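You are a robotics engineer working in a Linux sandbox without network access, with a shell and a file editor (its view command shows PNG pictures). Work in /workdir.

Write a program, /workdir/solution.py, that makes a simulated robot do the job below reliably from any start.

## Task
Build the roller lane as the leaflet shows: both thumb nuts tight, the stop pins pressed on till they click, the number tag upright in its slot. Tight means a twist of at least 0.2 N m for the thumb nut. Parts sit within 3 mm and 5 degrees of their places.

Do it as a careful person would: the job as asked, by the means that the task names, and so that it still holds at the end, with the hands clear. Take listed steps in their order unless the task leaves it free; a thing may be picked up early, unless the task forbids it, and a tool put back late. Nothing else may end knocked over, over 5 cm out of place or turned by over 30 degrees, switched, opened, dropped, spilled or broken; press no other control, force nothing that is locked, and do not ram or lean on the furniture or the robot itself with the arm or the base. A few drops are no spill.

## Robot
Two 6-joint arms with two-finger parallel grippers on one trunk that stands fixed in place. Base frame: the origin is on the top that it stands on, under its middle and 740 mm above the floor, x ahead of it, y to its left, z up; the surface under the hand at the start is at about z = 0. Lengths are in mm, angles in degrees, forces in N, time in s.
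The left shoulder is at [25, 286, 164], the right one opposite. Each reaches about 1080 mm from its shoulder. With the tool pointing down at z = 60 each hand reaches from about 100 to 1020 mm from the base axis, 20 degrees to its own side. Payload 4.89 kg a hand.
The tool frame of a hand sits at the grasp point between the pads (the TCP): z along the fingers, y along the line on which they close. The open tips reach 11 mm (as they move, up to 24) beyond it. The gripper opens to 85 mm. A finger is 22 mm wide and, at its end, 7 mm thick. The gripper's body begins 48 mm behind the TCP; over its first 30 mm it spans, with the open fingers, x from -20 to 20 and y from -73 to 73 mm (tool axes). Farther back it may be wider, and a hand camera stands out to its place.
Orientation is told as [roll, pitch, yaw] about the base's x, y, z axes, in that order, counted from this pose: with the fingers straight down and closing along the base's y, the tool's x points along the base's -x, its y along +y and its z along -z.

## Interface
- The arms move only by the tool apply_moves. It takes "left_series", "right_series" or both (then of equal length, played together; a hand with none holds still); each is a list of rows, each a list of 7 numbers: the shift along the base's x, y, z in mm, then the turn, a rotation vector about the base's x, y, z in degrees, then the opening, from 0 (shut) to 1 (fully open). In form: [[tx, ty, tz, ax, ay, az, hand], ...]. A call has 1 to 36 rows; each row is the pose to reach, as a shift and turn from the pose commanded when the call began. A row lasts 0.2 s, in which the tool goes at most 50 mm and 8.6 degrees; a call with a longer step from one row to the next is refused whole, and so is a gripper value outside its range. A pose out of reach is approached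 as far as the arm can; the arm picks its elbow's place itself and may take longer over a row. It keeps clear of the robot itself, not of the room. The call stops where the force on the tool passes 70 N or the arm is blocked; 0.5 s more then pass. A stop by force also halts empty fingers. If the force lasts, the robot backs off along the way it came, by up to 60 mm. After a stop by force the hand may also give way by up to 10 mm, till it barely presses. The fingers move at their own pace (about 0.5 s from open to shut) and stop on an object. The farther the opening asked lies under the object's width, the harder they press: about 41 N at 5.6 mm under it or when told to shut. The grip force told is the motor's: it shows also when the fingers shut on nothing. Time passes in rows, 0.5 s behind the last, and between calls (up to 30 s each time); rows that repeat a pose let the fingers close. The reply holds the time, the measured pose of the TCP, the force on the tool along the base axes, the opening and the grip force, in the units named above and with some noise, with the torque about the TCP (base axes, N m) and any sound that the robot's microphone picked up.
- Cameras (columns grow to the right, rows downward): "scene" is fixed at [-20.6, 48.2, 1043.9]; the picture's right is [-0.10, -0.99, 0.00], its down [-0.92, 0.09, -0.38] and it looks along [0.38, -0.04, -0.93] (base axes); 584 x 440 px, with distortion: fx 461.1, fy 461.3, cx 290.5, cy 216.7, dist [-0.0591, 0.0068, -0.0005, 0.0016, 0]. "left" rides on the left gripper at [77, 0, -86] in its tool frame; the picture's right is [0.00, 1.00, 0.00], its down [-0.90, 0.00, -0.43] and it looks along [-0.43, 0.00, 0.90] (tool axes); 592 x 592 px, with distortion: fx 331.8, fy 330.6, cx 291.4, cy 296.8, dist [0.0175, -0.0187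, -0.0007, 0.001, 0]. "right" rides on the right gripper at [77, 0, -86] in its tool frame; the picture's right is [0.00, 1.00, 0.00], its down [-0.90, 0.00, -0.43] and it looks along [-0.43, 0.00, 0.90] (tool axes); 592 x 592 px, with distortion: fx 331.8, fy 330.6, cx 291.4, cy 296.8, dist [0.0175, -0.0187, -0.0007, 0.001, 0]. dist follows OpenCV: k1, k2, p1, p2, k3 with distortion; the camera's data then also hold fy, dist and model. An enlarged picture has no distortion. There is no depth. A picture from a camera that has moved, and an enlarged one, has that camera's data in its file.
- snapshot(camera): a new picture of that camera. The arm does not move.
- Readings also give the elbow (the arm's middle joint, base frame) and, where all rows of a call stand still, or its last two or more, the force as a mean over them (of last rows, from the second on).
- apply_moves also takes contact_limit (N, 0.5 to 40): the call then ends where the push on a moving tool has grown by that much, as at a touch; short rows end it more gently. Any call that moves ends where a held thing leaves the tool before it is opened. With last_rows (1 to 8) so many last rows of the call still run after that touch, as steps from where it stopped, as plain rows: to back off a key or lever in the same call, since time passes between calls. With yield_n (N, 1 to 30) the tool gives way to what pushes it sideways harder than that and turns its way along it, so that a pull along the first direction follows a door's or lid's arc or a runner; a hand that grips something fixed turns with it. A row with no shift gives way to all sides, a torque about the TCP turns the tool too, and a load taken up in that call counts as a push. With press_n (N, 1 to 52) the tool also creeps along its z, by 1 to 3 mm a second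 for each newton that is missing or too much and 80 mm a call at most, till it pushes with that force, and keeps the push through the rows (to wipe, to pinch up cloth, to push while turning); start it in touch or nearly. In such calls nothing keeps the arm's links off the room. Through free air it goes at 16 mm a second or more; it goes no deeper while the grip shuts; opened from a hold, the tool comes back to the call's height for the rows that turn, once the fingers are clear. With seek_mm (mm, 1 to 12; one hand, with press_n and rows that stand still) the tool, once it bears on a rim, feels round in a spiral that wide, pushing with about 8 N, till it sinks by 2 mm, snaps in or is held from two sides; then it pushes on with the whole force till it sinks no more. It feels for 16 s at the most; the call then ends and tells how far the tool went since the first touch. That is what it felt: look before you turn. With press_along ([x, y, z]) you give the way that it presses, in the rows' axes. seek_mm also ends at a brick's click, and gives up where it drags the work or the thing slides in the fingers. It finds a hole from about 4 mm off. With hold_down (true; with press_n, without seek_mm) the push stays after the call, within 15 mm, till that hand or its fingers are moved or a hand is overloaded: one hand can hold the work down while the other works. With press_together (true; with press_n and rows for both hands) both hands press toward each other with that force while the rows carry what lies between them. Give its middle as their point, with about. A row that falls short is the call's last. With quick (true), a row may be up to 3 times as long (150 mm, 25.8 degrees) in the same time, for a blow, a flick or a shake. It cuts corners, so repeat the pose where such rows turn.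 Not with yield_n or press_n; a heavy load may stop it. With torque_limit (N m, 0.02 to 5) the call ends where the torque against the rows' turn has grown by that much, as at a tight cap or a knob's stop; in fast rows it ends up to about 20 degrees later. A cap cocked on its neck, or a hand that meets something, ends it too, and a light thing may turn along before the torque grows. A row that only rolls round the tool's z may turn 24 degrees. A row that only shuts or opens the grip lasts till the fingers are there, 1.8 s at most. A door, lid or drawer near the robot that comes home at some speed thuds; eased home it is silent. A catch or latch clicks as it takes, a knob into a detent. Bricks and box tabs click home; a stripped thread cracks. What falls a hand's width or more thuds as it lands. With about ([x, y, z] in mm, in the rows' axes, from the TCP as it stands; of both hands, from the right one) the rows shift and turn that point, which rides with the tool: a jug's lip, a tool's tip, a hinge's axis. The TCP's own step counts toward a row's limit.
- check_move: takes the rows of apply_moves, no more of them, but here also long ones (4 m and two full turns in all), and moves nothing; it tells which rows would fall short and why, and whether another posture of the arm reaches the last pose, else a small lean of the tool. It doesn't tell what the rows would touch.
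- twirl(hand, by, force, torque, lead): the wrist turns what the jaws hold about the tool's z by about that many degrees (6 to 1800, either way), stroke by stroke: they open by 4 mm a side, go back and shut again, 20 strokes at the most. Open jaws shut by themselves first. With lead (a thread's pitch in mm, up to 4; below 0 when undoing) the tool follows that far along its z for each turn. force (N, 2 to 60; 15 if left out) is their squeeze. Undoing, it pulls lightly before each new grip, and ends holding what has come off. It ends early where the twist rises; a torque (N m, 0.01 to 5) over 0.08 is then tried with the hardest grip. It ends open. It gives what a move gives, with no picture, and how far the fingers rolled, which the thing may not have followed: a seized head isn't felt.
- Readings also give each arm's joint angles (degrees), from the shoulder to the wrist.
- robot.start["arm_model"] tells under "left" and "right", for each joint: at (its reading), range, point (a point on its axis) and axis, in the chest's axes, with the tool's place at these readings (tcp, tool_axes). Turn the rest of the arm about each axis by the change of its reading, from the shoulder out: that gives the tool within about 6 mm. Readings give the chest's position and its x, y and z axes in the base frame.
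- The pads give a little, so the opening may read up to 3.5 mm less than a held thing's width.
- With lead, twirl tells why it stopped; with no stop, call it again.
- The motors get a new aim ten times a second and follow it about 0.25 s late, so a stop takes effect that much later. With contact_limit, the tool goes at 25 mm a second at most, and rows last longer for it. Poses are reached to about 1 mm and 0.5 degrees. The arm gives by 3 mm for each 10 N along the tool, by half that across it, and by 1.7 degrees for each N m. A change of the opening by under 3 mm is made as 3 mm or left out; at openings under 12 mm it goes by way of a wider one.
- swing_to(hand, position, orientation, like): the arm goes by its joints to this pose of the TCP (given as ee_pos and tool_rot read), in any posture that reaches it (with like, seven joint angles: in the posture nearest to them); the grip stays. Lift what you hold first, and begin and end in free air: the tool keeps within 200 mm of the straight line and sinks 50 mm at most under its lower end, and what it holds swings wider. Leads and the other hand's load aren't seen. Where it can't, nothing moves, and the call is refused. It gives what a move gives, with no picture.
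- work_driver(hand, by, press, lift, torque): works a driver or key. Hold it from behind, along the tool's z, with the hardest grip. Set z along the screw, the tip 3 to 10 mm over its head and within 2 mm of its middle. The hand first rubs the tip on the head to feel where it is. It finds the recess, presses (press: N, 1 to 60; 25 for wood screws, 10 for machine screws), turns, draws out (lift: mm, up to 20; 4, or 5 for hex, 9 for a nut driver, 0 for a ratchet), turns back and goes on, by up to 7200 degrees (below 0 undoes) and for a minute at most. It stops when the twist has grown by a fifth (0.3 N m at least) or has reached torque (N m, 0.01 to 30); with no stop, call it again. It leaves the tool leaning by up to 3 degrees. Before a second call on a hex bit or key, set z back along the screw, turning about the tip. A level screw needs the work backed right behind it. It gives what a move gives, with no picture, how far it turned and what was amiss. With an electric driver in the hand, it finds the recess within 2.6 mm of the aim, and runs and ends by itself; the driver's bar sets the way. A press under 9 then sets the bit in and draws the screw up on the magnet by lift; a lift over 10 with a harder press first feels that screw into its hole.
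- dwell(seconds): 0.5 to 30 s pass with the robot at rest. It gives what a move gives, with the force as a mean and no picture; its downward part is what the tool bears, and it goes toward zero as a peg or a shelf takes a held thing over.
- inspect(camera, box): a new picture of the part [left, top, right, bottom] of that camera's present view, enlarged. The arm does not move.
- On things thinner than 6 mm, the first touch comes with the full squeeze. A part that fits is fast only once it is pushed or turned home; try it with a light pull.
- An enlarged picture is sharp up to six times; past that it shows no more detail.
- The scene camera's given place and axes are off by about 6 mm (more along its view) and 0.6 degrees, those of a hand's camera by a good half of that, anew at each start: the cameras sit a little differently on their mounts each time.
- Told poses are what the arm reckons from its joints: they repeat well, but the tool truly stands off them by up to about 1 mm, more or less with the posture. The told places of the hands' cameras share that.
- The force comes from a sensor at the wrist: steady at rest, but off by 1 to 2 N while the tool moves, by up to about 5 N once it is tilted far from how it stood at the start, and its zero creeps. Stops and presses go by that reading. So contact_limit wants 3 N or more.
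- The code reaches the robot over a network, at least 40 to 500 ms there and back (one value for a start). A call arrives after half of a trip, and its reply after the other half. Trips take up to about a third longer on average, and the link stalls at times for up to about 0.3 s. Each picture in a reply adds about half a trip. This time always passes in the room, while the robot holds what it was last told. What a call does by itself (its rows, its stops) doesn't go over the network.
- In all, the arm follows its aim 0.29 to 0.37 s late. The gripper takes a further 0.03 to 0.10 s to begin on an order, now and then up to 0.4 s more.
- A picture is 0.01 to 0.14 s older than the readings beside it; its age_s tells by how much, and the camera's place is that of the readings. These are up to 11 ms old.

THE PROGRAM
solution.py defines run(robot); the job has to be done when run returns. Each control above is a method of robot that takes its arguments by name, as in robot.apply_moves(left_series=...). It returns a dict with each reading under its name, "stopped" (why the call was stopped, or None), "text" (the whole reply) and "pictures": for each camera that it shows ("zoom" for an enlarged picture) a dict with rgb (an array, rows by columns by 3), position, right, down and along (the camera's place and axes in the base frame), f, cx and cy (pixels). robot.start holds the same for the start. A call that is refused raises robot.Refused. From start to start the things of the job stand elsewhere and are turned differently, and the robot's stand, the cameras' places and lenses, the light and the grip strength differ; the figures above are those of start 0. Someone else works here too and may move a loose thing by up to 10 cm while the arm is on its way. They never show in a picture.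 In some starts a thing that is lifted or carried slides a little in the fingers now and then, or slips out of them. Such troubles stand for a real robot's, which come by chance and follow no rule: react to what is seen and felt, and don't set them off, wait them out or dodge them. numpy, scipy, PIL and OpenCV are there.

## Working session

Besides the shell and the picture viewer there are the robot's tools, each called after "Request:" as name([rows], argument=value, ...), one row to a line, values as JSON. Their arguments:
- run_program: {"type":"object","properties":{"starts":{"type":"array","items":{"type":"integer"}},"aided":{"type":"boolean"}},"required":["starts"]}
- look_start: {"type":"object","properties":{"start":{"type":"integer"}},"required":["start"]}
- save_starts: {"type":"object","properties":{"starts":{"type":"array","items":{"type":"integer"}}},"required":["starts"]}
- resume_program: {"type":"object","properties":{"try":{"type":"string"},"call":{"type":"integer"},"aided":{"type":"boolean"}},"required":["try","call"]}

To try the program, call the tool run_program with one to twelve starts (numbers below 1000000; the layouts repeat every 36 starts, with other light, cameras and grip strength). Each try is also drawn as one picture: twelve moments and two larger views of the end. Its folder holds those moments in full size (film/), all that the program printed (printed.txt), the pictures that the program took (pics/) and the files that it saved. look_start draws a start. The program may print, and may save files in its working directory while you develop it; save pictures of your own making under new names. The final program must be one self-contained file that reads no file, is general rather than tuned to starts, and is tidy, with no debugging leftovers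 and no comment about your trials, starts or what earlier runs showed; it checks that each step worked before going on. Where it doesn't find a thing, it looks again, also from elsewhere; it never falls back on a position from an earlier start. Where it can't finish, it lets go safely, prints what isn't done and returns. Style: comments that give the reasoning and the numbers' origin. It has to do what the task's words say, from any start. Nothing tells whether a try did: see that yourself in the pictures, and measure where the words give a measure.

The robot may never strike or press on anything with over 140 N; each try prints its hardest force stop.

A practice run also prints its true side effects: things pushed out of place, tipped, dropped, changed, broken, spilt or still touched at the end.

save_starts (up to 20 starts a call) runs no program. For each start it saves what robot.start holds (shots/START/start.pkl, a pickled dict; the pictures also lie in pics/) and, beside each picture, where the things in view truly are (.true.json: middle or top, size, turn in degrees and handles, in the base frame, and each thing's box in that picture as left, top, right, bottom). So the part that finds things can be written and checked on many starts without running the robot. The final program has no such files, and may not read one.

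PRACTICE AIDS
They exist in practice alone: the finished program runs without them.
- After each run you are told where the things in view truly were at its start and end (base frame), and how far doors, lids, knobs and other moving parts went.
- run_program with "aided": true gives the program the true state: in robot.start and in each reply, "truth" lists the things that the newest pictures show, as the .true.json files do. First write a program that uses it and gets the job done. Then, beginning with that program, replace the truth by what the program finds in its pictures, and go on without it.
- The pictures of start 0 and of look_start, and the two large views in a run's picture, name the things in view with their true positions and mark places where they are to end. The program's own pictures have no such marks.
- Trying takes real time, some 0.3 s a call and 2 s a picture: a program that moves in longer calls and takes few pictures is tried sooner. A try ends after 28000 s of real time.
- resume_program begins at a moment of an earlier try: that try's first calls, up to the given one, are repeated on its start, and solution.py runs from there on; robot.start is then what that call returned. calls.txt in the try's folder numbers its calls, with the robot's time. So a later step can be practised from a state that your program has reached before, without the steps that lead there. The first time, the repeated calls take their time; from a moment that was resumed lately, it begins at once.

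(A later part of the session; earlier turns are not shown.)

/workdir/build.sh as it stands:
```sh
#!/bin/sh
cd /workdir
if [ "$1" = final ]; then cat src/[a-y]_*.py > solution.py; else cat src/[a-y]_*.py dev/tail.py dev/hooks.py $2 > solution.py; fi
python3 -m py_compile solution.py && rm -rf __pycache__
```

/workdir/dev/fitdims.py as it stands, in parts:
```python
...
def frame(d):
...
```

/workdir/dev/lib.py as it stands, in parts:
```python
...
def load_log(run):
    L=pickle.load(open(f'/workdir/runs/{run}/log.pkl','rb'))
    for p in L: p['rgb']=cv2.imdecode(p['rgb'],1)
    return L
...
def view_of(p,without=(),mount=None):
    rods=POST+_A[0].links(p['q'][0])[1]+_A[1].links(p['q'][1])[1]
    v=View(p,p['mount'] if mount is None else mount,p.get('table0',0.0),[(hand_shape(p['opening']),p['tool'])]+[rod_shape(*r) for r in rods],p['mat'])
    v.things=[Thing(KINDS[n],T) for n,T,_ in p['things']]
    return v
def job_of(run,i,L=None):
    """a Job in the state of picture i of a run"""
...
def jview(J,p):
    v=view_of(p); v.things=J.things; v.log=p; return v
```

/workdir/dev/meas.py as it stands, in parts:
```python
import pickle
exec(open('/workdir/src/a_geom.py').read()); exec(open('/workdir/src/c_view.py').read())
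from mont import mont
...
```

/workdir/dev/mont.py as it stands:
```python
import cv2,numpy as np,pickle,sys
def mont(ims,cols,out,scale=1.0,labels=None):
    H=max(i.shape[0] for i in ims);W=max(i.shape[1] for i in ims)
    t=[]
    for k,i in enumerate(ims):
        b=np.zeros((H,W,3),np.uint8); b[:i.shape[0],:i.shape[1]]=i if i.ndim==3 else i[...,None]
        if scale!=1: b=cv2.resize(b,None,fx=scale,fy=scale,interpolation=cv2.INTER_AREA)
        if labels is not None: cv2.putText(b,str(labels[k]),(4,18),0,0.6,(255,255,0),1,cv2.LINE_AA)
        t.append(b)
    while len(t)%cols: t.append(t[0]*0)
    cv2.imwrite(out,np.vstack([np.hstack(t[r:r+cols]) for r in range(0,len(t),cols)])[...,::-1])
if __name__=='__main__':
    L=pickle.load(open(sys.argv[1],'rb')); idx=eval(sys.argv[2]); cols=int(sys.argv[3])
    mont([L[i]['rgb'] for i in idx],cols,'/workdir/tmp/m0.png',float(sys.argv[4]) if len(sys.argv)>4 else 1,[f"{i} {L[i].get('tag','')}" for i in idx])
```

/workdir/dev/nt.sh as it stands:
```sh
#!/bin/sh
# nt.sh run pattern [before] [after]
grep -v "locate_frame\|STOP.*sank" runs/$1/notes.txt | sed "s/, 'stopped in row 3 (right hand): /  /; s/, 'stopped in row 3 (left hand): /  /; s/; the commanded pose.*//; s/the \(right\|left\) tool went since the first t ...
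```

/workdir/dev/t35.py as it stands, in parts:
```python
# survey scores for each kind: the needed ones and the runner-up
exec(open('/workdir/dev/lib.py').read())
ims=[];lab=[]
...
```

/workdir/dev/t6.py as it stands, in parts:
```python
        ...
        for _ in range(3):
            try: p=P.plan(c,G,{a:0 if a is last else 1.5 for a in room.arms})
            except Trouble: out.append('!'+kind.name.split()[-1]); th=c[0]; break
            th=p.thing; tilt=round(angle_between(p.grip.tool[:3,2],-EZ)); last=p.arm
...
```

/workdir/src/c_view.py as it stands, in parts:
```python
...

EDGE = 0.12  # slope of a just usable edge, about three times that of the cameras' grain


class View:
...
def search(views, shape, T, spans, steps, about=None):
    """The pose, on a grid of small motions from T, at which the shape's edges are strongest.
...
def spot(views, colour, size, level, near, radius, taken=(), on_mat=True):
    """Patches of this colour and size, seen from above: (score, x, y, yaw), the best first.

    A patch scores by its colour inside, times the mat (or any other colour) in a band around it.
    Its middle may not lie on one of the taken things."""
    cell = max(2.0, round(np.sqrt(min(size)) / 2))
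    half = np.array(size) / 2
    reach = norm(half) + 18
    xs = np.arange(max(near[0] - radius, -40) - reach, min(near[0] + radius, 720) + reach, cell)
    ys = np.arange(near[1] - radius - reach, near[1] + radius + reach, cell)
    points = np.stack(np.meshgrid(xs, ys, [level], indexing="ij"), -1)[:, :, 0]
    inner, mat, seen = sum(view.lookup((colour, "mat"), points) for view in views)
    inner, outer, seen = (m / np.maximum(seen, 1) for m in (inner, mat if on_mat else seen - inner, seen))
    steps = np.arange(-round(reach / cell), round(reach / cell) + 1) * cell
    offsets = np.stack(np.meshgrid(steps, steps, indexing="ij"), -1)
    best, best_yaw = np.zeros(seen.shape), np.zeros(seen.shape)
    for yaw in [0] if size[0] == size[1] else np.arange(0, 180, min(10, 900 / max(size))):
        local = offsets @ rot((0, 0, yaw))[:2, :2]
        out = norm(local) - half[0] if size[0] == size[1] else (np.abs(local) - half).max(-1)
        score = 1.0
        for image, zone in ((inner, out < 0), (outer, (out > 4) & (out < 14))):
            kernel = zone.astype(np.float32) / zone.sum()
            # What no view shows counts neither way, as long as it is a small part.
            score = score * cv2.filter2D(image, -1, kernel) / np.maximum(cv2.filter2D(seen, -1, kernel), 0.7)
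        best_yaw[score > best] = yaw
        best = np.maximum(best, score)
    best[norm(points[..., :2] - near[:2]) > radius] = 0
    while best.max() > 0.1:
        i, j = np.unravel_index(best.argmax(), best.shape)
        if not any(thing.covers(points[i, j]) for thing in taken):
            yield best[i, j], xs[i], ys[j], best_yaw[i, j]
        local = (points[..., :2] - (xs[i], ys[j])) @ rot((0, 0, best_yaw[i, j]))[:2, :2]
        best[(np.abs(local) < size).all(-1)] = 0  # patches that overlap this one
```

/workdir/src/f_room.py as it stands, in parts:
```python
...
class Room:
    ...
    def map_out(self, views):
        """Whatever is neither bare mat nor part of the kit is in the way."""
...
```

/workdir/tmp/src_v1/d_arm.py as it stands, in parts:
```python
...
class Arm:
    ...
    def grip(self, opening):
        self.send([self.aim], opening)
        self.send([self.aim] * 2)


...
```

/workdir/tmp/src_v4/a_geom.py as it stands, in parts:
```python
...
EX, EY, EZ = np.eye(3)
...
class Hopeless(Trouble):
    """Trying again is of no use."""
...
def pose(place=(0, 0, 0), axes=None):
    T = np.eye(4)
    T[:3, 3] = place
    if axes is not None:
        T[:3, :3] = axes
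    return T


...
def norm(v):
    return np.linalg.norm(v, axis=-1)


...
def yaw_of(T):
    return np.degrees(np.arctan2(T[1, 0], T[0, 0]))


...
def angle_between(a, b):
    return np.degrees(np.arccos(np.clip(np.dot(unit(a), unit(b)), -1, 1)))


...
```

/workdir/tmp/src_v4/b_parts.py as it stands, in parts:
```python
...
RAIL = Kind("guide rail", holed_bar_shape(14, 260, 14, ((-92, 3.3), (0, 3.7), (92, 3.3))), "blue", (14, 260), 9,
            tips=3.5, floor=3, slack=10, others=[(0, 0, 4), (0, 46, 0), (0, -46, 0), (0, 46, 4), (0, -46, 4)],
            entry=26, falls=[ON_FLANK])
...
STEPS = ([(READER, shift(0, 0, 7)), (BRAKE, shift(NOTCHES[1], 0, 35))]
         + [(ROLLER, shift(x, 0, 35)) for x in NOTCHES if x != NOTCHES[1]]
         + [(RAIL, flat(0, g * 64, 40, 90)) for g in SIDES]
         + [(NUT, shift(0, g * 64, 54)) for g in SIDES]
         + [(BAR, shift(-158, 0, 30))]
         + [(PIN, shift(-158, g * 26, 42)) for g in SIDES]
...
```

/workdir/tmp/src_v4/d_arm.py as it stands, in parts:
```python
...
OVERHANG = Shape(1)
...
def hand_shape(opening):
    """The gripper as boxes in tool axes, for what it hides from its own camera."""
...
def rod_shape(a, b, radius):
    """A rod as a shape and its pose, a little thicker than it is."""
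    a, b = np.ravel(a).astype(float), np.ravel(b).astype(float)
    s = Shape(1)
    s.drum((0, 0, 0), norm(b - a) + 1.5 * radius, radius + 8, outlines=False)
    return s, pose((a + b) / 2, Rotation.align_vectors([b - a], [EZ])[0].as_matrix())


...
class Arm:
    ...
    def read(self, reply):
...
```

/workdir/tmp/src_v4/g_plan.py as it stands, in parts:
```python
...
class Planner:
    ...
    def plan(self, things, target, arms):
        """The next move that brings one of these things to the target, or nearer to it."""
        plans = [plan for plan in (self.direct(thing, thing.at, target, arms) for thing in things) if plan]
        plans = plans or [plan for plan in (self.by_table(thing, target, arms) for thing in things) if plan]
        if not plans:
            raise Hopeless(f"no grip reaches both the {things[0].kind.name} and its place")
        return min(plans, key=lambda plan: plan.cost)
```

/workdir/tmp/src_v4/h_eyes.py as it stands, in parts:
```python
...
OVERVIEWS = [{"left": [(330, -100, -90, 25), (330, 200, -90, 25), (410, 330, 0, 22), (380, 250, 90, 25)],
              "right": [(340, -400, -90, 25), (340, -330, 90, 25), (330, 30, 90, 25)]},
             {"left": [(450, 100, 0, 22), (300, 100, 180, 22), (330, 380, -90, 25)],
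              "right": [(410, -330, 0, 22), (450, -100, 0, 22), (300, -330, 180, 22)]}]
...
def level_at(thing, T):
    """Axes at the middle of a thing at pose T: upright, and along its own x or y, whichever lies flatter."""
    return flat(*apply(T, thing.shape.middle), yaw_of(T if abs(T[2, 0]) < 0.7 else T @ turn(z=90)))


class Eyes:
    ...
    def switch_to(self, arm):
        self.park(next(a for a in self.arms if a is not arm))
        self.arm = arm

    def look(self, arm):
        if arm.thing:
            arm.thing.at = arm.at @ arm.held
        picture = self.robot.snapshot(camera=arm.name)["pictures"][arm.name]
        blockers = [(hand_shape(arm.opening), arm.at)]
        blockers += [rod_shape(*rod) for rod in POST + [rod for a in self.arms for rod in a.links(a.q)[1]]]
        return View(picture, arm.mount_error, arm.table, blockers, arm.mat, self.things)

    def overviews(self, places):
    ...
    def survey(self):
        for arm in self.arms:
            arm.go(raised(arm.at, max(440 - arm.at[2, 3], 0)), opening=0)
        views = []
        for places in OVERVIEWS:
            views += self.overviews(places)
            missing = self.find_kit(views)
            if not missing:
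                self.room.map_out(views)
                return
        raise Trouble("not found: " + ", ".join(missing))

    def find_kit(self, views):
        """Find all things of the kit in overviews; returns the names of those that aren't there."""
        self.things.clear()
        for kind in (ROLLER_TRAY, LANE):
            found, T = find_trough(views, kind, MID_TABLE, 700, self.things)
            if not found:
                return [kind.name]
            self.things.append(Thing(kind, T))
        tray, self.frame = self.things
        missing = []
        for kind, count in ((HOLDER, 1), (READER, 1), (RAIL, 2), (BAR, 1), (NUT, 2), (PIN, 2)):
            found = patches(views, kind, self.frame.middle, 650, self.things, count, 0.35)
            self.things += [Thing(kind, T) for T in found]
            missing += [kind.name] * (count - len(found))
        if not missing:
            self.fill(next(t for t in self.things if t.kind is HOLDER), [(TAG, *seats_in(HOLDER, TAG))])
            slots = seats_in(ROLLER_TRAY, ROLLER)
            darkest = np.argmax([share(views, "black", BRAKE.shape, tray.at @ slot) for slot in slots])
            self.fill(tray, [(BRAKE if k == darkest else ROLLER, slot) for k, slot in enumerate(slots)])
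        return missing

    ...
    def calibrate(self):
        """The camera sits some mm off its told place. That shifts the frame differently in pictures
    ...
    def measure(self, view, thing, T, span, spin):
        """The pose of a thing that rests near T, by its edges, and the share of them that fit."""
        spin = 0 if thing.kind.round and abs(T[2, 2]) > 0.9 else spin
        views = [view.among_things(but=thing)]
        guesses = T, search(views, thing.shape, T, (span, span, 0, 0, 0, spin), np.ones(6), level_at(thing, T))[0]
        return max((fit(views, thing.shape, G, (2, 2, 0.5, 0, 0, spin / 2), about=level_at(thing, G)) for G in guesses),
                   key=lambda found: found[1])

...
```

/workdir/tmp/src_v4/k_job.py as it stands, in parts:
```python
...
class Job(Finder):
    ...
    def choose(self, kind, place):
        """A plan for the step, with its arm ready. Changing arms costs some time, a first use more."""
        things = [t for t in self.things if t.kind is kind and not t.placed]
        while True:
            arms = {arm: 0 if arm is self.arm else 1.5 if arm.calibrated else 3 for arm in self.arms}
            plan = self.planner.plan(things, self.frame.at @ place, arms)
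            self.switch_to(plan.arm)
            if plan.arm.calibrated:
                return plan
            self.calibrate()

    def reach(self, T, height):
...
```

View /workdir/tmp/m0.png

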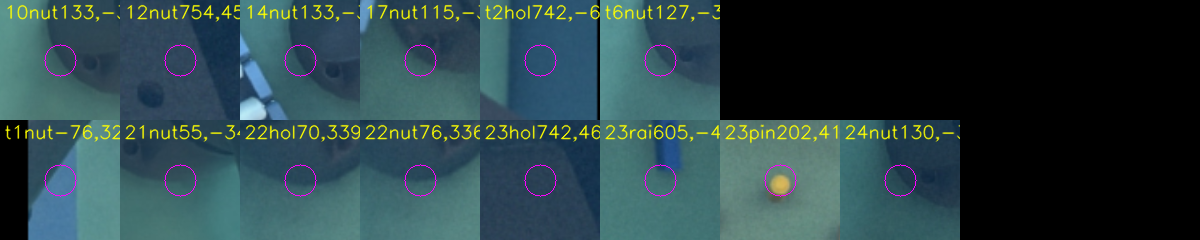

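```bash
cd /workdir && python3 - <<'E'
def sub(p,a,b):
    s=open(p).read(); assert s.count(a)==1,(p,a,s.count(a)); open(p,'w').write(s.replace(a,b))
sub('src/c_view.py','''        best[(np.abs(local) < size).all(-1)] = 0  # patches that overlap this one''',
'''        best[(np.abs(local) < np.maximum(size, 24)).all(-1)] = 0  # views disagree by up to 20 mm''')
sub('src/c_view.py','''    xs = np.arange(max(near[0] - radius, -40) - reach, min(near[0] + radius, 720) + reach, cell)
''','''    xs = np.arange(max(near[0] - radius, TABLE_X[0]) - reach, min(near[0] + radius, TABLE_X[1]) + reach, cell)
''')
sub('src/c_view.py','''    best[norm(points[..., :2] - near[:2]) > radius] = 0
''','''    best[norm(points[..., :2] - near[:2]) > radius] = 0
    best[(xs < TABLE_X[0]) | (xs > TABLE_X[1])] = 0
''')
sub('src/c_view.py','''EDGE = 0.12  # slope of a just usable edge, about three times that of the cameras' grain
''','''EDGE = 0.12  # slope of a just usable edge, about three times that of the cameras' grain
TABLE_X = (-30, 710)  # where a thing can lie between the table's near edge and the wall
''')
sub('src/h_eyes.py','''        blockers = [(hand_shape(arm.opening), arm.at)]
''','''        blockers = [(hand_shape(arm.opening), arm.at)] + [(OVERHANG, pose(a.base)) for a in self.arms]
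''')
sub('dev/lib.py',"[(hand_shape(p['opening']),p['tool'])]+[rod_shape(*r) for r in rods],p['mat'])","[(hand_shape(p['opening']),p['tool'])]+[(OVERHANG,pose(a.base)) for a in _A]+[rod_shape(*r) for r in rods],p['mat'])")
sub('src/h_eyes.py','''        for places in OVERVIEWS:
            views += self.overviews(places)
            missing = self.find_kit(views)
''','''        for places, least in zip(OVERVIEWS, (0.4, 0.2)):  # a part in the open scores 0.5 to 0.9
            views += self.overviews(places)
            missing = self.find_kit(views, least)
''')
sub('src/h_eyes.py','def find_kit(self, views):','def find_kit(self, views, least):')
sub('src/h_eyes.py','self.things, count, 0.35)','self.things, count, least)')
sub('src/h_eyes.py','''        guesses = T, search(views, thing.shape, T, (span, span, 0, 0, 0, spin), np.ones(6), level_at(thing, T))[0]
''','''        guesses = [T]
        # The second search is for a long thing whose end was hidden before.
        for spans in ((span, span, 0, 0, 0, spin), (0, round(thing.shape.high[1] / 2), 0, 0, 0, 0)):
            guesses.append(search(views, thing.shape, guesses[-1], spans, np.ones(6), level_at(thing, guesses[-1]))[0])
''')
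sub('src/g_plan.py','''        """The next move that brings one of these things to the target, or nearer to it."""''','''        """The next move that brings one of these things to the target or nearer to it, or None."""''')
sub('src/g_plan.py','''        if not plans:
            raise Hopeless(f"no grip reaches both the {things[0].kind.name} and its place")
        return min(plans, key=lambda plan: plan.cost)''','''        return min(plans, key=lambda plan: plan.cost, default=None)''')
sub('src/k_job.py','''        while True:
            arms = {arm: 0 if arm is self.arm else 1.5 if arm.calibrated else 3 for arm in self.arms}
            plan = self.planner.plan(things, self.frame.at @ place, arms)
            self.switch_to(plan.arm)
            if plan.arm.calibrated:
                return plan
            self.calibrate()
''','''        mapped_anew = False
        while True:
            arms = {arm: 0 if arm is self.arm else 1.5 if arm.calibrated else 3 for arm in self.arms}
            plan = self.planner.plan(things, self.frame.at @ place, arms)
            if plan:
                self.switch_to(plan.arm)
                if plan.arm.calibrated:
                    return plan
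                self.calibrate()
            elif mapped_anew:
                raise Hopeless(f"no grip reaches both the {kind.name} and its place")
            else:  # what was hidden, or has been moved since, may count as being in the way
                self.room.map_out([view for places in OVERVIEWS for view in self.overviews(places)])
                self.planner.barred.clear()
                mapped_anew = True
''')
sub('dev/t6.py',"""            try: p=P.plan(c,G,{a:0 if a is last else 1.5 for a in room.arms})
            except Trouble: out""","""            p=P.plan(c,G,{a:0 if a is last else 1.5 for a in room.arms})
            if not p: out""")
E
cat > dev/t36.py <<'E'
# plan the whole job on the real map of a logged run
exec(open('/workdir/dev/lib.py').read())
for run in sys.argv[1:]:
    L=load_log(run); n=len(list(itertools.takewhile(lambda p:p['tag']=='overviews',L))); J=job_of(run,n,L); room=J.room; P=J.planner; out=[]; last=room.arms[1]
    for kind,goal in STEPS:
        G=J.frame.at@goal; c=[t for t in room.things if t.kind is kind and not t.placed]
        for _ in range(3):
            p=P.plan(c,G,{a:0 if a is last else 1.5 for a in room.arms})
            if not p: out.append('!'+kind.name.split()[-1]); th=c[0]; break
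            th=p.thing; tilt=round(angle_between(p.grip.tool[:3,2],-EZ)); last=p.arm
            out.append(p.arm.name[0].upper()+(str(tilt) if tilt else '')+('s' if p.grip.cost>tilt/10+.1 else '')+('(%.0f)'%p.cost if p.cost>6 else '')+('[%d]'%p.stroke if 0<p.stroke<135 else '')+('' if p.final else '>table'))
            if p.final: break
            th.at=p.end
        th.at=G; th.placed=True
    print(run[-2:],room.wall,' '.join(out),flush=True)
E
(python3 dev/t35.py m0 024_start{10,12,17,19,2} 029_start1 030_start{21,22,23,24} > tmp/a.txt 2>&1 & python3 dev/t36.py 024_start{10,17,19} 030_start{21,23,25} > tmp/b.txt 2>&1; wait); cat tmp/a.txt tmp/b.txt
python3 - <<'E'
exec(open('/workdir/dev/lib.py').read())
run='030_start23'; L=load_log(run); J=job_of(run,39,L); th=[t for t in J.things if t.kind is RAIL][0]; v=jview(J,L[39]); t0=time.time()
T,q=J.measure(v,th,th.at,12,6); print(th.at[:3,3],T[:3,3],q,time.time()-t0)
E
```

```text
10 hol 0.81|0.37  rea 0.88|0.20  rai 0.55|0.20  bar 0.80|0.24  nut 0.75|0.31  pin 0.70|
12 hol 0.74|0.44  rea 0.75|0.20  rai 0.53|0.17  bar 0.69|0.24  nut 0.56|0.31  pin 0.58|0.14
17 hol 0.80|0.42  rea 0.92|0.22  rai 0.57|0.19  bar 0.71|0.27  nut 0.65|0.34  pin 0.90|
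19 hol 0.76|0.36  rea 0.86|0.17  rai 0.50|0.16  bar 0.77|0.28  nut 0.75|0.33  pin 0.61|
t2 hol 0.68|0.29  rea 0.75|0.17  rai 0.75|0.26  bar 0.74|0.24  nut 0.60|0.30  pin 0.62|
t1 hol 0.79|0.36  rea 0.81|0.16  rai 0.39|0.15  bar 0.73|0.24  nut 0.75|0.41  pin 0.65|0.12
21 hol 0.76|0.36  rea 0.83|0.24  rai 0.57|0.15  bar 0.81|0.24  nut 0.54|0.34  pin 0.65|0.12
22 hol 0.65|0.36  rea 0.72|0.21  rai 0.55|0.22  bar 0.64|0.25  nut 0.64|0.44  pin 0.61|
23 hol 0.65|0.36  rea 0.64|0.17  rai 0.30|0.16  bar 0.51|0.23  nut 0.64|0.34  pin 0.50|
24 hol 0.78|0.40  rea 0.83|0.21  rai 0.63|0.20  bar 0.80|0.25  nut 0.74|0.27  pin 0.58|
10 735.0 L L L L L L L Ls Ls L L L L R R
17 630.0 L L L L L L R20 Rs Rs R R L L L10 R
19 685.0 R R20 L L L L10 R20 Rs Rs R[97] R R20s R R R
21 685.0 R R R R R R R Rs Rs R R R R R R
23 745.0 R R10 R R R10 R R10 Rs Rs R R R R R10 R
25 685.0 R L L L L L R10 Rs Rs R L L L L10 L
[ 607.81 -310.53    0.  ] [ 601.92 -268.75   -0.09] 0.9562399916772472 0.3228001594543457
```

```bash
cd /workdir && ./build.sh && ls runs/030_start24 runs/030_start24/film | head -40; tail -3 runs/030_start24/calls.txt | cut -c1-200
```

```text
runs/030_start24:
calls.txt
film
film.png
log.pkl
notes.txt
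pics
printed.txt
solution.py

runs/030_start24/film:
00_0s.png
01_43s.png
02_93s.png
03_124s.png
04_177s.png
05_248s.png
06_354s.png
07_494s.png
08_690s.png
09_812s.png
10_953s.png
11_1070s.png
415 1063.8 s apply_moves
416 1068.8 s apply_moves
417 1069.9 s apply_moves
```

Request:
run_program(starts=[23,26,27,28,29,30,31,33,34,35])

```text
start 23: the program ran to its end; ended at 1136 s after 464 calls; force stops 0; side effects: none; picture: runs/031_start23/film.png
truly, at the start (base frame, mm): lane frame middle [313.0, -13.0, 33.0], turned -88.0 degrees; tag reader middle [237.0, 233.0, 8.0], turned -122.0 degrees; lane roller middle [320.0, -272.0, 24.0], turned -95.0 degrees; brake roller middle [305.0, -439.0, 24.0], turned -95.0 degrees; lane roller middle [316.0, -314.0, 24.0], turned -95.0 degrees; lane roller middle [312.0, -356.0, 24.0], turned -95.0 degrees; lane roller middle [308.0, -398.0, 24.0], turned -95.0 degrees; lane roller middle [301.0, -481.0, 24.0], turned -95.0 degrees; guide rail middle [416.0, -20.0, 7.0], turned -91.0 degrees; guide rail middle [602.0, -268.0, 7.0], turned -84.0 degrees; stop bar middle [389.0, 258.0, 6.0], turned 14.0 degrees; number tag middle [317.0, 281.0, 24.0], turned -13.0 degrees; thumb nut middle [149.0, 168.0, 9.0], turned 144.0 degrees; stop pin middle [216.0, 409.0, 11.0], turned -107.0 degrees; thumb nut middle [238.0, 340.0, 9.0], turned -32.0 degrees; stop pin middle [445.0, 386.0, 11.0], turned 165.0 degrees
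truly, at the end (base frame, mm): lane frame middle [312.0, -14.0, 33.0], turned -88.0 degrees; tag reader middle [313.0, -42.0, 15.0], turned 91.0 degrees; lane roller middle [315.0, -110.0, 35.0], turned -88.0 degrees; lane roller middle [317.0, -156.0, 35.0], turned -89.0 degrees; guide rail middle [377.0, -39.0, 47.0], turned -88.0 degrees; stop bar middle [308.0, 117.0, 36.0], turned -88.0 degrees; number tag middle [308.0, 153.0, 34.0], turned 1.0 degrees; thumb nut middle [249.0, -43.0, 62.0], turned 144.0 degrees; stop pin middle [334.0, 117.0, 53.0], turned 149.0 degrees; thumb nut middle [377.0, -40.0, 62.0], turned -38.0 degrees; stop pin middle [282.0, 116.0, 53.0], turned 127.0 degrees
tag reader: the frame isn't where it was
guide rail: it has been moved
number tag: the tag holder isn't where it was
The lane is built.

start 26: the program ran to its end; ended at 1171 s after 435 calls; force stops 0; side effects: none; picture: runs/031_start26/film.png
truly, at the start (base frame, mm): lane frame middle [251.0, 38.0, 33.0], turned -90.0 degrees; tag reader middle [263.0, 415.0, 8.0], turned 29.0 degrees; lane roller middle [223.0, -237.0, 24.0], turned -82.0 degrees; brake roller middle [246.0, -404.0, 24.0], turned -82.0 degrees; lane roller middle [229.0, -279.0, 24.0], turned -82.0 degrees; lane roller middle [235.0, -320.0, 24.0], turned -82.0 degrees; lane roller middle [240.0, -362.0, 24.0], turned -82.0 degrees; lane roller middle [252.0, -445.0, 24.0], turned -82.0 degrees; guide rail middle [370.0, -11.0, 7.0], turned 94.0 degrees; guide rail middle [411.0, 30.0, 7.0], turned -89.0 degrees; stop bar middle [538.0, 360.0, 6.0], turned 68.0 degrees; number tag middle [156.0, 294.0, 24.0], turned -3.0 degrees; thumb nut middle [317.0, 271.0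, 9.0], turned -95.0 degrees; stop pin middle [246.0, 274.0, 11.0], turned 66.0 degrees; stop pin middle [399.0, 402.0, 11.0], turned 125.0 degrees; leaflet middle [545.0, 36.0, 133.0], turned -88.0 degrees
truly, at the end (base frame, mm): lane frame middle [250.0, 37.0, 33.0], turned -90.0 degrees; tag reader middle [250.0, 10.0, 15.0], turned -90.0 degrees; lane roller middle [250.0, 125.0, 35.0], turned -90.0 degrees; brake roller middle [250.0, 79.0, 35.0], turned 90.0 degrees; lane roller middle [250.0, -13.0, 35.0], turned -90.0 degrees; lane roller middle [251.0, -59.0, 35.0], turned 90.0 degrees; lane roller middle [250.0, -105.0, 35.0], turned 90.0 degrees; lane roller middle [251.0, 33.0, 35.0], turned -90.0 degrees; guide rail middle [314.0, 10.0, 47.0], turned 90.0 degrees; guide rail middle [186.0, 10.0, 47.0], turned -90.0 degrees; stop bar middle [251.0, 168.0, 36.0], turned 90.0 degrees; number tag middle [250.0, 204.0, 34.0], turned 1.0 degrees; thumb nut middle [186.0, 10.0, 62.0], turned -61.0 degrees; stop pin middle [276.0, 168.0, 53.0], turned 59.0 degrees; thumb nut middle [314.0, 10.0, 62.0], turned 84.0 degrees; stop pin middle [224.0, 168.0, 53.0], turned 82.0 degrees
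The lane is built.

start 27: the program ran to its end; ended at 1146 s after 490 calls; force stops 0; side effects: none; picture: runs/031_start27/film.png
truly, at the start (base frame, mm): lane frame middle [217.0, 72.0, 33.0], turned 94.0 degrees; tag reader middle [198.0, 469.0, 8.0], turned 89.0 degrees; lane roller middle [293.0, -167.0, 24.0], turned -104.0 degrees; brake roller middle [254.0, -330.0, 24.0], turned -104.0 degrees; lane roller middle [283.0, -207.0, 24.0], turned -104.0 degrees; lane roller middle [273.0, -248.0, 24.0], turned -104.0 degrees; lane roller middle [263.0, -289.0, 24.0], turned -104.0 degrees; lane roller middle [244.0, -371.0, 24.0], turned -104.0 degrees; guide rail middle [338.0, 26.0, 7.0], turned -90.0 degrees; guide rail middle [429.0, 36.0, 7.0], turned -93.0 degrees; stop bar middle [376.0, 309.0, 6.0], turned 46.0 degrees; number tag middle [238.0, 312.0, 24.0], turned -2.0 degrees; stop pin middle [372.0, 124.0, 11.0], turned 38.0 degrees; thumb nut middle [297.0, 444.0, 9.0], turned -102.0 degrees; stop pin middle [360.0, 237.0, 11.0], turned 83.0 degrees; leaflet middle [565.0, 48.0, 133.0], turned -91.0 degrees
truly, at the end (base frame, mm): lane frame middle [214.0, 71.0, 33.0], turned 95.0 degrees; tag reader middle [212.0, 99.0, 15.0], turned -85.0 degrees; lane roller middle [215.0, 76.0, 35.0], turned -85.0 degrees; brake roller middle [218.0, 30.0, 35.0], turned -85.0 degrees; lane roller middle [210.0, 122.0, 35.0], turned -85.0 degrees; lane roller middle [207.0, 168.0, 35.0], turned -85.0 degrees; lane roller middle [204.0, 213.0, 35.0], turned 95.0 degrees; lane roller middle [221.0, -16.0, 35.0], turned 95.0 degrees; guide rail middle [275.0, 104.0, 47.0], turned -85.0 degrees; guide rail middle [149.0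, 94.0, 47.0], turned -85.0 degrees; stop bar middle [225.0, -58.0, 36.0], turned -85.0 degrees; number tag middle [228.0, -95.0, 34.0], turned 5.0 degrees; thumb nut middle [148.0, 93.0, 62.0], turned -11.0 degrees; stop pin middle [251.0, -57.0, 53.0], turned 38.0 degrees; thumb nut middle [276.0, 104.0, 62.0], turned -73.0 degrees; stop pin middle [199.0, -61.0, 53.0], turned 72.0 degrees
tag reader: it slipped out of the fingers
lane roller: it slipped out of the fingers
lane roller: it slipped out of the fingers
The lane is built.

start 28: the program ran to its end; ended at 987 s after 408 calls; force stops 0; side effects: none; picture: runs/031_start28/film.png
truly, at the start (base frame, mm): lane frame middle [233.0, -2.0, 33.0], turned 114.0 degrees; tag reader middle [585.0, 299.0, 8.0], turned 107.0 degrees; lane roller middle [316.0, -298.0, 24.0], turned -70.0 degrees; brake roller middle [375.0, -456.0, 24.0], turned -70.0 degrees; lane roller middle [331.0, -338.0, 24.0], turned -70.0 degrees; lane roller middle [346.0, -377.0, 24.0], turned -70.0 degrees; lane roller middle [360.0, -417.0, 24.0], turned -70.0 degrees; lane roller middle [390.0, -495.0, 24.0], turned -70.0 degrees; guide rail middle [412.0, 1.0, 7.0], turned 83.0 degrees; guide rail middle [475.0, 22.0, 7.0], turned -86.0 degrees; stop bar middle [291.0, 250.0, 6.0], turned -77.0 degrees; thumb nut middle [446.0, 212.0, 9.0], turned 68.0 degrees; stop pin middle [528.0, 282.0, 11.0], turned 109.0 degrees; thumb nut middle [272.0, 323.0, 9.0], turned 97.0 degrees; stop pin middle [392.0, 242.0, 11.0], turned -137.0 degrees; leaflet middle [615.0, 19.0, 133.0], turned -92.0 degrees
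truly, at the end (base frame, mm): lane frame middle [233.0, -2.0, 33.0], turned 114.0 degrees; tag reader middle [221.0, 22.0, 15.0], turned 113.0 degrees; brake roller middle [249.0, -40.0, 35.0], turned -66.0 degrees; lane roller middle [268.0, -82.0, 35.0], turned -66.0 degrees; guide rail middle [281.0, 49.0, 47.0], turned 114.0 degrees; guide rail middle [163.0, -3.0, 47.0], turned -66.0 degrees; stop bar middle [286.0, -122.0, 36.0], turned -66.0 degrees; number tag middle [300.0, -155.0, 34.0], turned 24.0 degrees; thumb nut middle [280.0, 49.0, 62.0], turned 106.0 degrees; stop pin middle [261.0, -132.0, 53.0], turned 88.0 degrees; thumb nut middle [163.0, -3.0, 62.0], turned 136.0 degrees; stop pin middle [309.0, -111.0, 53.0], turned -178.0 degrees
The lane is built.

start 29: the program ran to its end; ended at 973 s after 414 calls; force stops 0; side effects: none; picture: runs/031_start29/film.png
truly, at the start (base frame, mm): lane frame middle [244.0, -20.0, 33.0], turned -86.0 degrees; tag reader middle [425.0, 338.0, 8.0], turned 143.0 degrees; lane roller middle [234.0, -312.0, 24.0], turned -59.0 degrees; brake roller middle [320.0, -456.0, 24.0], turned -59.0 degrees; lane roller middle [255.0, -348.0, 24.0], turned -59.0 degrees; lane roller middle [277.0, -384.0, 24.0], turned -59.0 degrees; lane roller middle [298.0, -420.0, 24.0], turned -59.0 degrees; lane roller middle [341.0, -492.0, 24.0], turned -59.0 degrees; guide rail middle [402.0, -10.0, 7.0], turned -93.0 degrees; guide rail middle [481.0, -147.0, 7.0], turned -87.0 degrees; stop bar middle [483.0, 222.0, 6.0], turned -176.0 degrees; number tag middle [386.0, 209.0, 24.0], turned 16.0 degrees; thumb nut middle [265.0, 397.0, 9.0], turned 38.0 degrees; stop pin middle [550.0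, 262.0, 11.0], turned -1.0 degrees; thumb nut middle [318.0, 388.0, 9.0], turned 23.0 degrees; stop pin middle [176.0, 258.0, 11.0], turned -87.0 degrees
truly, at the end (base frame, mm): lane frame middle [243.0, -20.0, 33.0], turned -86.0 degrees; tag reader middle [245.0, -47.0, 15.0], turned 94.0 degrees; lane roller middle [253.0, -162.0, 35.0], turned 94.0 degrees; lane roller middle [250.0, -116.0, 35.0], turned -86.0 degrees; lane roller middle [245.0, -24.0, 35.0], turned -86.0 degrees; lane roller middle [247.0, -70.0, 35.0], turned -86.0 degrees; guide rail middle [181.0, -52.0, 47.0], turned -86.0 degrees; guide rail middle [309.0, -43.0, 47.0], turned -86.0 degrees; stop bar middle [234.0, 110.0, 36.0], turned 94.0 degrees; number tag middle [232.0, 146.0, 34.0], turned 4.0 degrees; thumb nut middle [309.0, -43.0, 62.0], turned 56.0 degrees; stop pin middle [261.0, 112.0, 53.0], turned -27.0 degrees; thumb nut middle [181.0, -52.0, 62.0], turned 49.0 degrees; stop pin middle [209.0, 108.0, 53.0], turned -94.0 degrees
The lane is built.

start 30: the program ran to its end; ended at 1084 s after 442 calls; force stops 0; side effects: none; picture: runs/031_start30/film.png
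truly, at the start (base frame, mm): lane frame middle [202.0, 1.0, 33.0], turned -91.0 degrees; tag reader middle [413.0, 270.0, 8.0], turned -71.0 degrees; lane roller middle [199.0, -275.0, 24.0], turned -74.0 degrees; brake roller middle [246.0, -437.0, 24.0], turned -74.0 degrees; lane roller middle [211.0, -316.0, 24.0], turned -74.0 degrees; lane roller middle [223.0, -356.0, 24.0], turned -74.0 degrees; lane roller middle [234.0, -397.0, 24.0], turned -74.0 degrees; lane roller middle [257.0, -477.0, 24.0], turned -74.0 degrees; guide rail middle [309.0, -20.0, 7.0], turned -91.0 degrees; guide rail middle [355.0, -30.0, 7.0], turned -84.0 degrees; stop bar middle [318.0, 259.0, 6.0], turned -87.0 degrees; number tag middle [192.0, 277.0, 24.0], turned 25.0 degrees; stop pin middle [358.0, 215.0, 11.0], turned -35.0 degrees; thumb nut middle [289.0, 383.0, 9.0], turned -38.0 degrees; stop pin middle [476.0, 262.0, 11.0], turned 67.0 degrees; leaflet middle [498.0, -10.0, 133.0], turned -93.0 degrees
truly, at the end (base frame, mm): lane frame middle [201.0, 0.0, 33.0], turned -91.0 degrees; tag reader middle [200.0, -27.0, 15.0], turned -90.0 degrees; lane roller middle [201.0, -4.0, 35.0], turned 89.0 degrees; brake roller middle [202.0, 42.0, 35.0], turned -91.0 degrees; lane roller middle [198.0, -142.0, 35.0], turned 89.0 degrees; lane roller middle [199.0, -97.0, 35.0], turned 89.0 degrees; lane roller middle [200.0, -50.0, 35.0], turned -91.0 degrees; lane roller middle [203.0, 87.0, 35.0], turned -91.0 degrees; guide rail middle [264.0, -29.0, 47.0], turned -91.0 degrees; guide rail middle [136.0, -26.0, 47.0], turned -91.0 degrees; stop bar middle [204.0, 130.0, 36.0], turned -90.0 degrees; number tag middle [205.0, 166.0, 34.0], turned -1.0 degrees;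 thumb nut middle [264.0, -29.0, 62.0], turned 117.0 degrees; stop pin middle [178.0, 131.0, 53.0], turned -68.0 degrees; thumb nut middle [136.0, -26.0, 62.0], turned -4.0 degrees; stop pin middle [230.0, 130.0, 53.0], turned 82.0 degrees
The lane is built.

start 31: the program ran to its end; ended at 1010 s after 404 calls; force stops 0; side effects: none; picture: runs/031_start31/film.png
truly, at the start (base frame, mm): lane frame middle [302.0, -3.0, 33.0], turned -91.0 degrees; tag reader middle [151.0, 39.0, 8.0], turned 178.0 degrees; lane roller middle [385.0, -248.0, 24.0], turned -102.0 degrees; brake roller middle [350.0, -412.0, 24.0], turned -102.0 degrees; lane roller middle [376.0, -289.0, 24.0], turned -102.0 degrees; lane roller middle [368.0, -330.0, 24.0], turned -102.0 degrees; lane roller middle [359.0, -371.0, 24.0], turned -102.0 degrees; lane roller middle [342.0, -453.0, 24.0], turned -102.0 degrees; guide rail middle [429.0, 30.0, 7.0], turned -89.0 degrees; guide rail middle [461.0, -20.0, 7.0], turned -89.0 degrees; stop bar middle [170.0, 320.0, 6.0], turned -27.0 degrees; number tag middle [349.0, 239.0, 24.0], turned 0.0 degrees; thumb nut middle [530.0, 341.0, 9.0], turned 90.0 degrees; stop pin middle [106.0, 152.0, 11.0], turned -28.0 degrees; thumb nut middle [372.0, 307.0, 9.0], turned -98.0 degrees; stop pin middle [228.0, 327.0, 11.0], turned -175.0 degrees
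truly, at the end (base frame, mm): lane frame middle [302.0, -3.0, 33.0], turned -91.0 degrees; tag reader middle [301.0, -31.0, 15.0], turned 89.0 degrees; lane roller middle [301.0, -146.0, 35.0], turned -91.0 degrees; brake roller middle [302.0, 38.0, 35.0], turned -90.0 degrees; lane roller middle [301.0, -99.0, 35.0], turned -91.0 degrees; lane roller middle [302.0, -8.0, 35.0], turned -91.0 degrees; lane roller middle [302.0, -53.0, 35.0], turned -91.0 degrees; lane roller middle [303.0, 84.0, 35.0], turned -91.0 degrees; guide rail middle [237.0, -30.0, 47.0], turned -90.0 degrees; guide rail middle [365.0, -31.0, 47.0], turned -90.0 degrees; stop bar middle [302.0, 128.0, 36.0], turned -90.0 degrees; number tag middle [303.0, 163.0, 34.0], turned -1.0 degrees; thumb nut middle [365.0, -31.0, 62.0], turned 124.0 degrees; stop pin middle [277.0, 127.0, 53.0], turned -48.0 degrees; thumb nut middle [237.0, -30.0, 62.0], turned -81.0 degrees; stop pin middle [329.0, 127.0, 53.0], turned 162.0 degrees
The lane is built.

start 33: the program ran to its end; ended at 1018 s after 420 calls; force stops 0; side effects: none; picture: runs/031_start33/film.png
truly, at the start (base frame, mm): lane frame middle [289.0, -38.0, 33.0], turned -92.0 degrees; tag reader middle [219.0, 288.0, 8.0], turned -154.0 degrees; lane roller middle [321.0, -279.0, 24.0], turned -84.0 degrees; brake roller middle [338.0, -446.0, 24.0], turned -84.0 degrees; lane roller middle [325.0, -321.0, 24.0], turned -84.0 degrees; lane roller middle [330.0, -362.0, 24.0], turned -84.0 degrees; lane roller middle [334.0, -404.0, 24.0], turned -84.0 degrees; lane roller middle [343.0, -488.0, 24.0], turned -84.0 degrees; guide rail middle [415.0, -45.0, 7.0], turned -88.0 degrees; guide rail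 middle [490.0, -86.0, 7.0], turned 94.0 degrees; stop bar middle [472.0, 149.0, 6.0], turned 148.0 degrees; number tag middle [331.0, 197.0, 24.0], turned 3.0 degrees; thumb nut middle [310.0, 283.0, 9.0], turned -97.0 degrees; stop pin middle [472.0, 225.0, 11.0], turned 98.0 degrees; thumb nut middle [230.0, 224.0, 9.0], turned -177.0 degrees; stop pin middle [397.0, 150.0, 11.0], turned -7.0 degrees
truly, at the end (base frame, mm): lane frame middle [288.0, -39.0, 33.0], turned -92.0 degrees; tag reader middle [287.0, -66.0, 15.0], turned 89.0 degrees; lane roller middle [289.0, -43.0, 35.0], turned -92.0 degrees; brake roller middle [289.0, 3.0, 35.0], turned -92.0 degrees; lane roller middle [287.0, -89.0, 35.0], turned -92.0 degrees; lane roller middle [286.0, -135.0, 35.0], turned -92.0 degrees; lane roller middle [284.0, -181.0, 35.0], turned -92.0 degrees; lane roller middle [291.0, 49.0, 35.0], turned -92.0 degrees; guide rail middle [223.0, -63.0, 47.0], turned -92.0 degrees; guide rail middle [351.0, -68.0, 47.0], turned 88.0 degrees; stop bar middle [293.0, 92.0, 36.0], turned 88.0 degrees; number tag middle [294.0, 128.0, 34.0], turned -2.0 degrees; thumb nut middle [223.0, -64.0, 62.0], turned -78.0 degrees; stop pin middle [267.0, 93.0, 53.0], turned 116.0 degrees; thumb nut middle [351.0, -68.0, 62.0], turned -171.0 degrees; stop pin middle [319.0, 91.0, 53.0], turned -13.0 degrees
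The lane is built.

start 34: the program ran to its end; ended at 907 s after 330 calls; force stops 0; side effects: none; picture: runs/031_start34/film.png
truly, at the start (base frame, mm): lane frame middle [305.0, -61.0, 33.0], turned -89.0 degrees; tag reader middle [530.0, 262.0, 8.0], turned 176.0 degrees; lane roller middle [294.0, -291.0, 24.0], turned -87.0 degrees; brake roller middle [304.0, -458.0, 24.0], turned -87.0 degrees; lane roller middle [297.0, -333.0, 24.0], turned -87.0 degrees; lane roller middle [299.0, -375.0, 24.0], turned -87.0 degrees; lane roller middle [301.0, -416.0, 24.0], turned -87.0 degrees; lane roller middle [306.0, -500.0, 24.0], turned -87.0 degrees; guide rail middle [407.0, -73.0, 7.0], turned -88.0 degrees; guide rail middle [477.0, -50.0, 7.0], turned -92.0 degrees; stop bar middle [440.0, 308.0, 6.0], turned 180.0 degrees; number tag middle [320.0, 202.0, 24.0], turned -24.0 degrees; stop pin middle [492.0, 190.0, 11.0], turned -85.0 degrees; leaflet middle [625.0, -70.0, 133.0], turned -90.0 degrees; roller holder middle [300.0, -396.0, 14.0], turned -87.0 degrees; tag holder middle [320.0, 202.0, 10.0], turned -114.0 degrees
truly, at the end (base frame, mm): lane frame middle [305.0, -61.0, 33.0], turned -89.0 degrees; tag reader middle [530.0, 262.0, 8.0], turned 176.0 degrees; lane roller middle [294.0, -291.0, 24.0], turned -87.0 degrees; brake roller middle [304.0, -458.0, 24.0], turned -87.0 degrees; lane roller middle [297.0, -333.0, 24.0], turned -87.0 degrees; lane roller middle [299.0, -375.0, 24.0], turned -87.0 degrees; lane roller middle [301.0, -416.0, 24.0], turned -87.0 degrees; lane roller middle [306.0, -500.0, 24.0], turned -87.0 degrees; guide rail middle [407.0, -73.0, 7.0], turned -88.0 degrees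; guide rail middle [477.0, -50.0, 7.0], turned -92.0 degrees; stop bar middle [440.0, 308.0, 6.0], turned 180.0 degrees; number tag middle [320.0, 202.0, 24.0], turned -24.0 degrees; thumb nut middle [172.0, -19.0, 9.0], turned 45.0 degrees; stop pin middle [247.0, 248.0, 11.0], turned -151.0 degrees; thumb nut middle [196.0, 65.0, 9.0], turned 176.0 degrees; stop pin middle [492.0, 190.0, 11.0], turned -85.0 degrees
tag reader: the frame isn't where it was
tag reader: the frame isn't where it was
tag reader: the frame isn't where it was
tag reader: the frame isn't where it was
tag reader: the frame isn't where it was
tag reader: the frame isn't where it was
tag reader: the frame isn't where it was
tag reader: the frame isn't where it was
tag reader: the frame isn't where it was
tag reader: the frame isn't where it was
Stopped: the tag reader wouldn't go into its place
Not done: tag reader not fitted; brake roller not fitted; lane roller not fitted; lane roller not fitted; lane roller not fitted; lane roller not fitted; lane roller not fitted; guide rail not fitted; guide rail not fitted; thumb nut not fitted; thumb nut not fitted; stop bar not fitted; stop pin not fitted; stop pin not fitted; number tag not fitted

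start 35: the program ran to its end; ended at 1047 s after 434 calls; force stops 0; side effects: none; picture: runs/031_start35/film.png
truly, at the start (base frame, mm): lane frame middle [182.0, 106.0, 33.0], turned -103.0 degrees; tag reader middle [350.0, 69.0, 8.0], turned -40.0 degrees; lane roller middle [434.0, -147.0, 24.0], turned -95.0 degrees; brake roller middle [420.0, -314.0, 24.0], turned -95.0 degrees; lane roller middle [430.0, -189.0, 24.0], turned -95.0 degrees; lane roller middle [427.0, -231.0, 24.0], turned -95.0 degrees; lane roller middle [424.0, -272.0, 24.0], turned -95.0 degrees; lane roller middle [417.0, -356.0, 24.0], turned -95.0 degrees; guide rail middle [417.0, 73.0, 7.0], turned -85.0 degrees; guide rail middle [471.0, 33.0, 7.0], turned -91.0 degrees; stop bar middle [479.0, 433.0, 6.0], turned -1.0 degrees; number tag middle [225.0, 361.0, 24.0], turned 16.0 degrees; thumb nut middle [368.0, 459.0, 9.0], turned 80.0 degrees; stop pin middle [433.0, 232.0, 11.0], turned 30.0 degrees; thumb nut middle [566.0, 486.0, 9.0], turned 121.0 degrees; stop pin middle [199.0, 429.0, 11.0], turned -155.0 degrees
truly, at the end (base frame, mm): lane frame middle [180.0, 107.0, 33.0], turned -104.0 degrees; tag reader middle [174.0, 81.0, 15.0], turned -104.0 degrees; lane roller middle [146.0, -32.0, 35.0], turned -104.0 degrees; brake roller middle [190.0, 147.0, 35.0], turned -104.0 degrees; lane roller middle [157.0, 13.0, 35.0], turned -104.0 degrees; lane roller middle [168.0, 58.0, 35.0], turned -104.0 degrees; lane roller middle [180.0, 102.0, 35.0], turned -104.0 degrees; lane roller middle [202.0, 192.0, 35.0], turned -104.0 degrees; guide rail middle [112.0, 96.0, 47.0], turned -104.0 degrees; guide rail middle [235.0, 65.0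, 47.0], turned -104.0 degrees; stop bar middle [211.0, 233.0, 36.0], turned -103.0 degrees; number tag middle [221.0, 268.0, 34.0], turned 166.0 degrees; thumb nut middle [111.0, 96.0, 62.0], turned 30.0 degrees; stop pin middle [187.0, 240.0, 53.0], turned 76.0 degrees; thumb nut middle [236.0, 65.0, 62.0], turned 94.0 degrees; stop pin middle [237.0, 227.0, 53.0], turned -142.0 degrees
tag reader: the fingers shut to 0 mm
The lane is built.
```

```bash
cd /workdir && head -6 runs/031_start34/notes.txt | cut -c1-200; head -5 runs/031_start23/notes.txt | cut -c1-220; dev/nt.sh 031_start23 "holder isn't" 3 7; cat > dev/t37.py <<'E'
# pictures i.. of a run with the frame's believed outline
exec(open('/workdir/dev/lib.py').read())
run=sys.argv[1]; L=load_log(run); ims=[]; lab=[]
for i in eval(sys.argv[2]):
    p=L[i]; v=view_of(p); im=p['rgb'].copy()
    for f in p['fits'][-1:]:
        for w in f[3]: cv2.circle(im,tuple(int(a*16) for a in w),20,(255,0,255),-1,8,4)
    ims.append(im[:460]); lab.append(f"{i} {p['tag']} "+' '.join('%.2f'%f[2] for f in p['fits'][-3:]))
print([(n,T[:3,3].round(),round(yaw_of(T),1)) for n,T,_ in p['things'] if n=='frame'])
mont(ims,int(sys.argv[3]),'/workdir/tmp/m0.png',float(sys.argv[4]),lab)
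E
python3 dev/t37.py 031_start34 "range(7,13)" 3 0.8
```

```text
  [19 42s] survey [-115, -160] 740.0 cpu 17
  [30 84s] calibrate TROUBLE the frame isn't where it was
  [30 84s] choose TROUBLE the frame isn't where it was
  [63 174s] calibrate TROUBLE the frame isn't where it was
  [63 174s] choose TROUBLE the frame isn't where it was
  [96 264s] calibrate TROUBLE the frame isn't where it was
  [36 94s] survey [-150, -150] 745.0 cpu 35
  [50 145s] calibrate TROUBLE the frame isn't where it was
  [50 145s] choose TROUBLE the frame isn't where it was
  [83 225s] calibrate right [ 2.55  0.8   2.65  0.02 -0.12 -0.12] -1.06  [0.86, 0.72, 0.77, 0.78, 0.73]
  [83 225s] choose ===== tag reader right cost 0.64 tilt 0  
   SHORT call 425 right rows 4 gap [13.8  0.3] q [ 52.4  18.9 107.3 134.8  95.2  35.7] goal q [ 52.32  17.69 106.37 132.8   95.    35.74] 
  [426 1041s] put #72 [(0.78, array([ 0.2,  0.3,  0.2, -0. ])), (0.78, array([ 0.2,  0.3,  0.2, -0. ]))]
  [426 1041s] choose ===== number tag right cost 0.28 tilt 0  
  [428 1044s] locate TROUBLE the tag holder isn't where it was
  [428 1044s] locate TROUBLE the tag holder isn't where it was
  [428 1044s] pick TROUBLE the tag holder isn't where it was
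  [436 1062s] EXAM #76 tag holder q 0.81 [316.8 280.4   9.7] [ 0.01 -0.    1.  ] cpu 4
  [436 1062s] choose ===== number tag right cost 0.31 tilt 0  
  [438 1071s] locate #77 tag holder [0.5, 0.51, 0.51] 
  [438 1071s] locate #77 number tag [0.93, 0.93, 0.93] 
  [442 1080s] lower proud -0.72 off [0.33 0.54] deg 0.36 
  [445 1084s] pick opening 3.8 grip 31.8
  [450 1094s] lower proud 0.66 off [0.41 0.14] deg 0.49 touch 1N
[('frame', array([597., -86.,   0.]), np.float64(90.4))]
```

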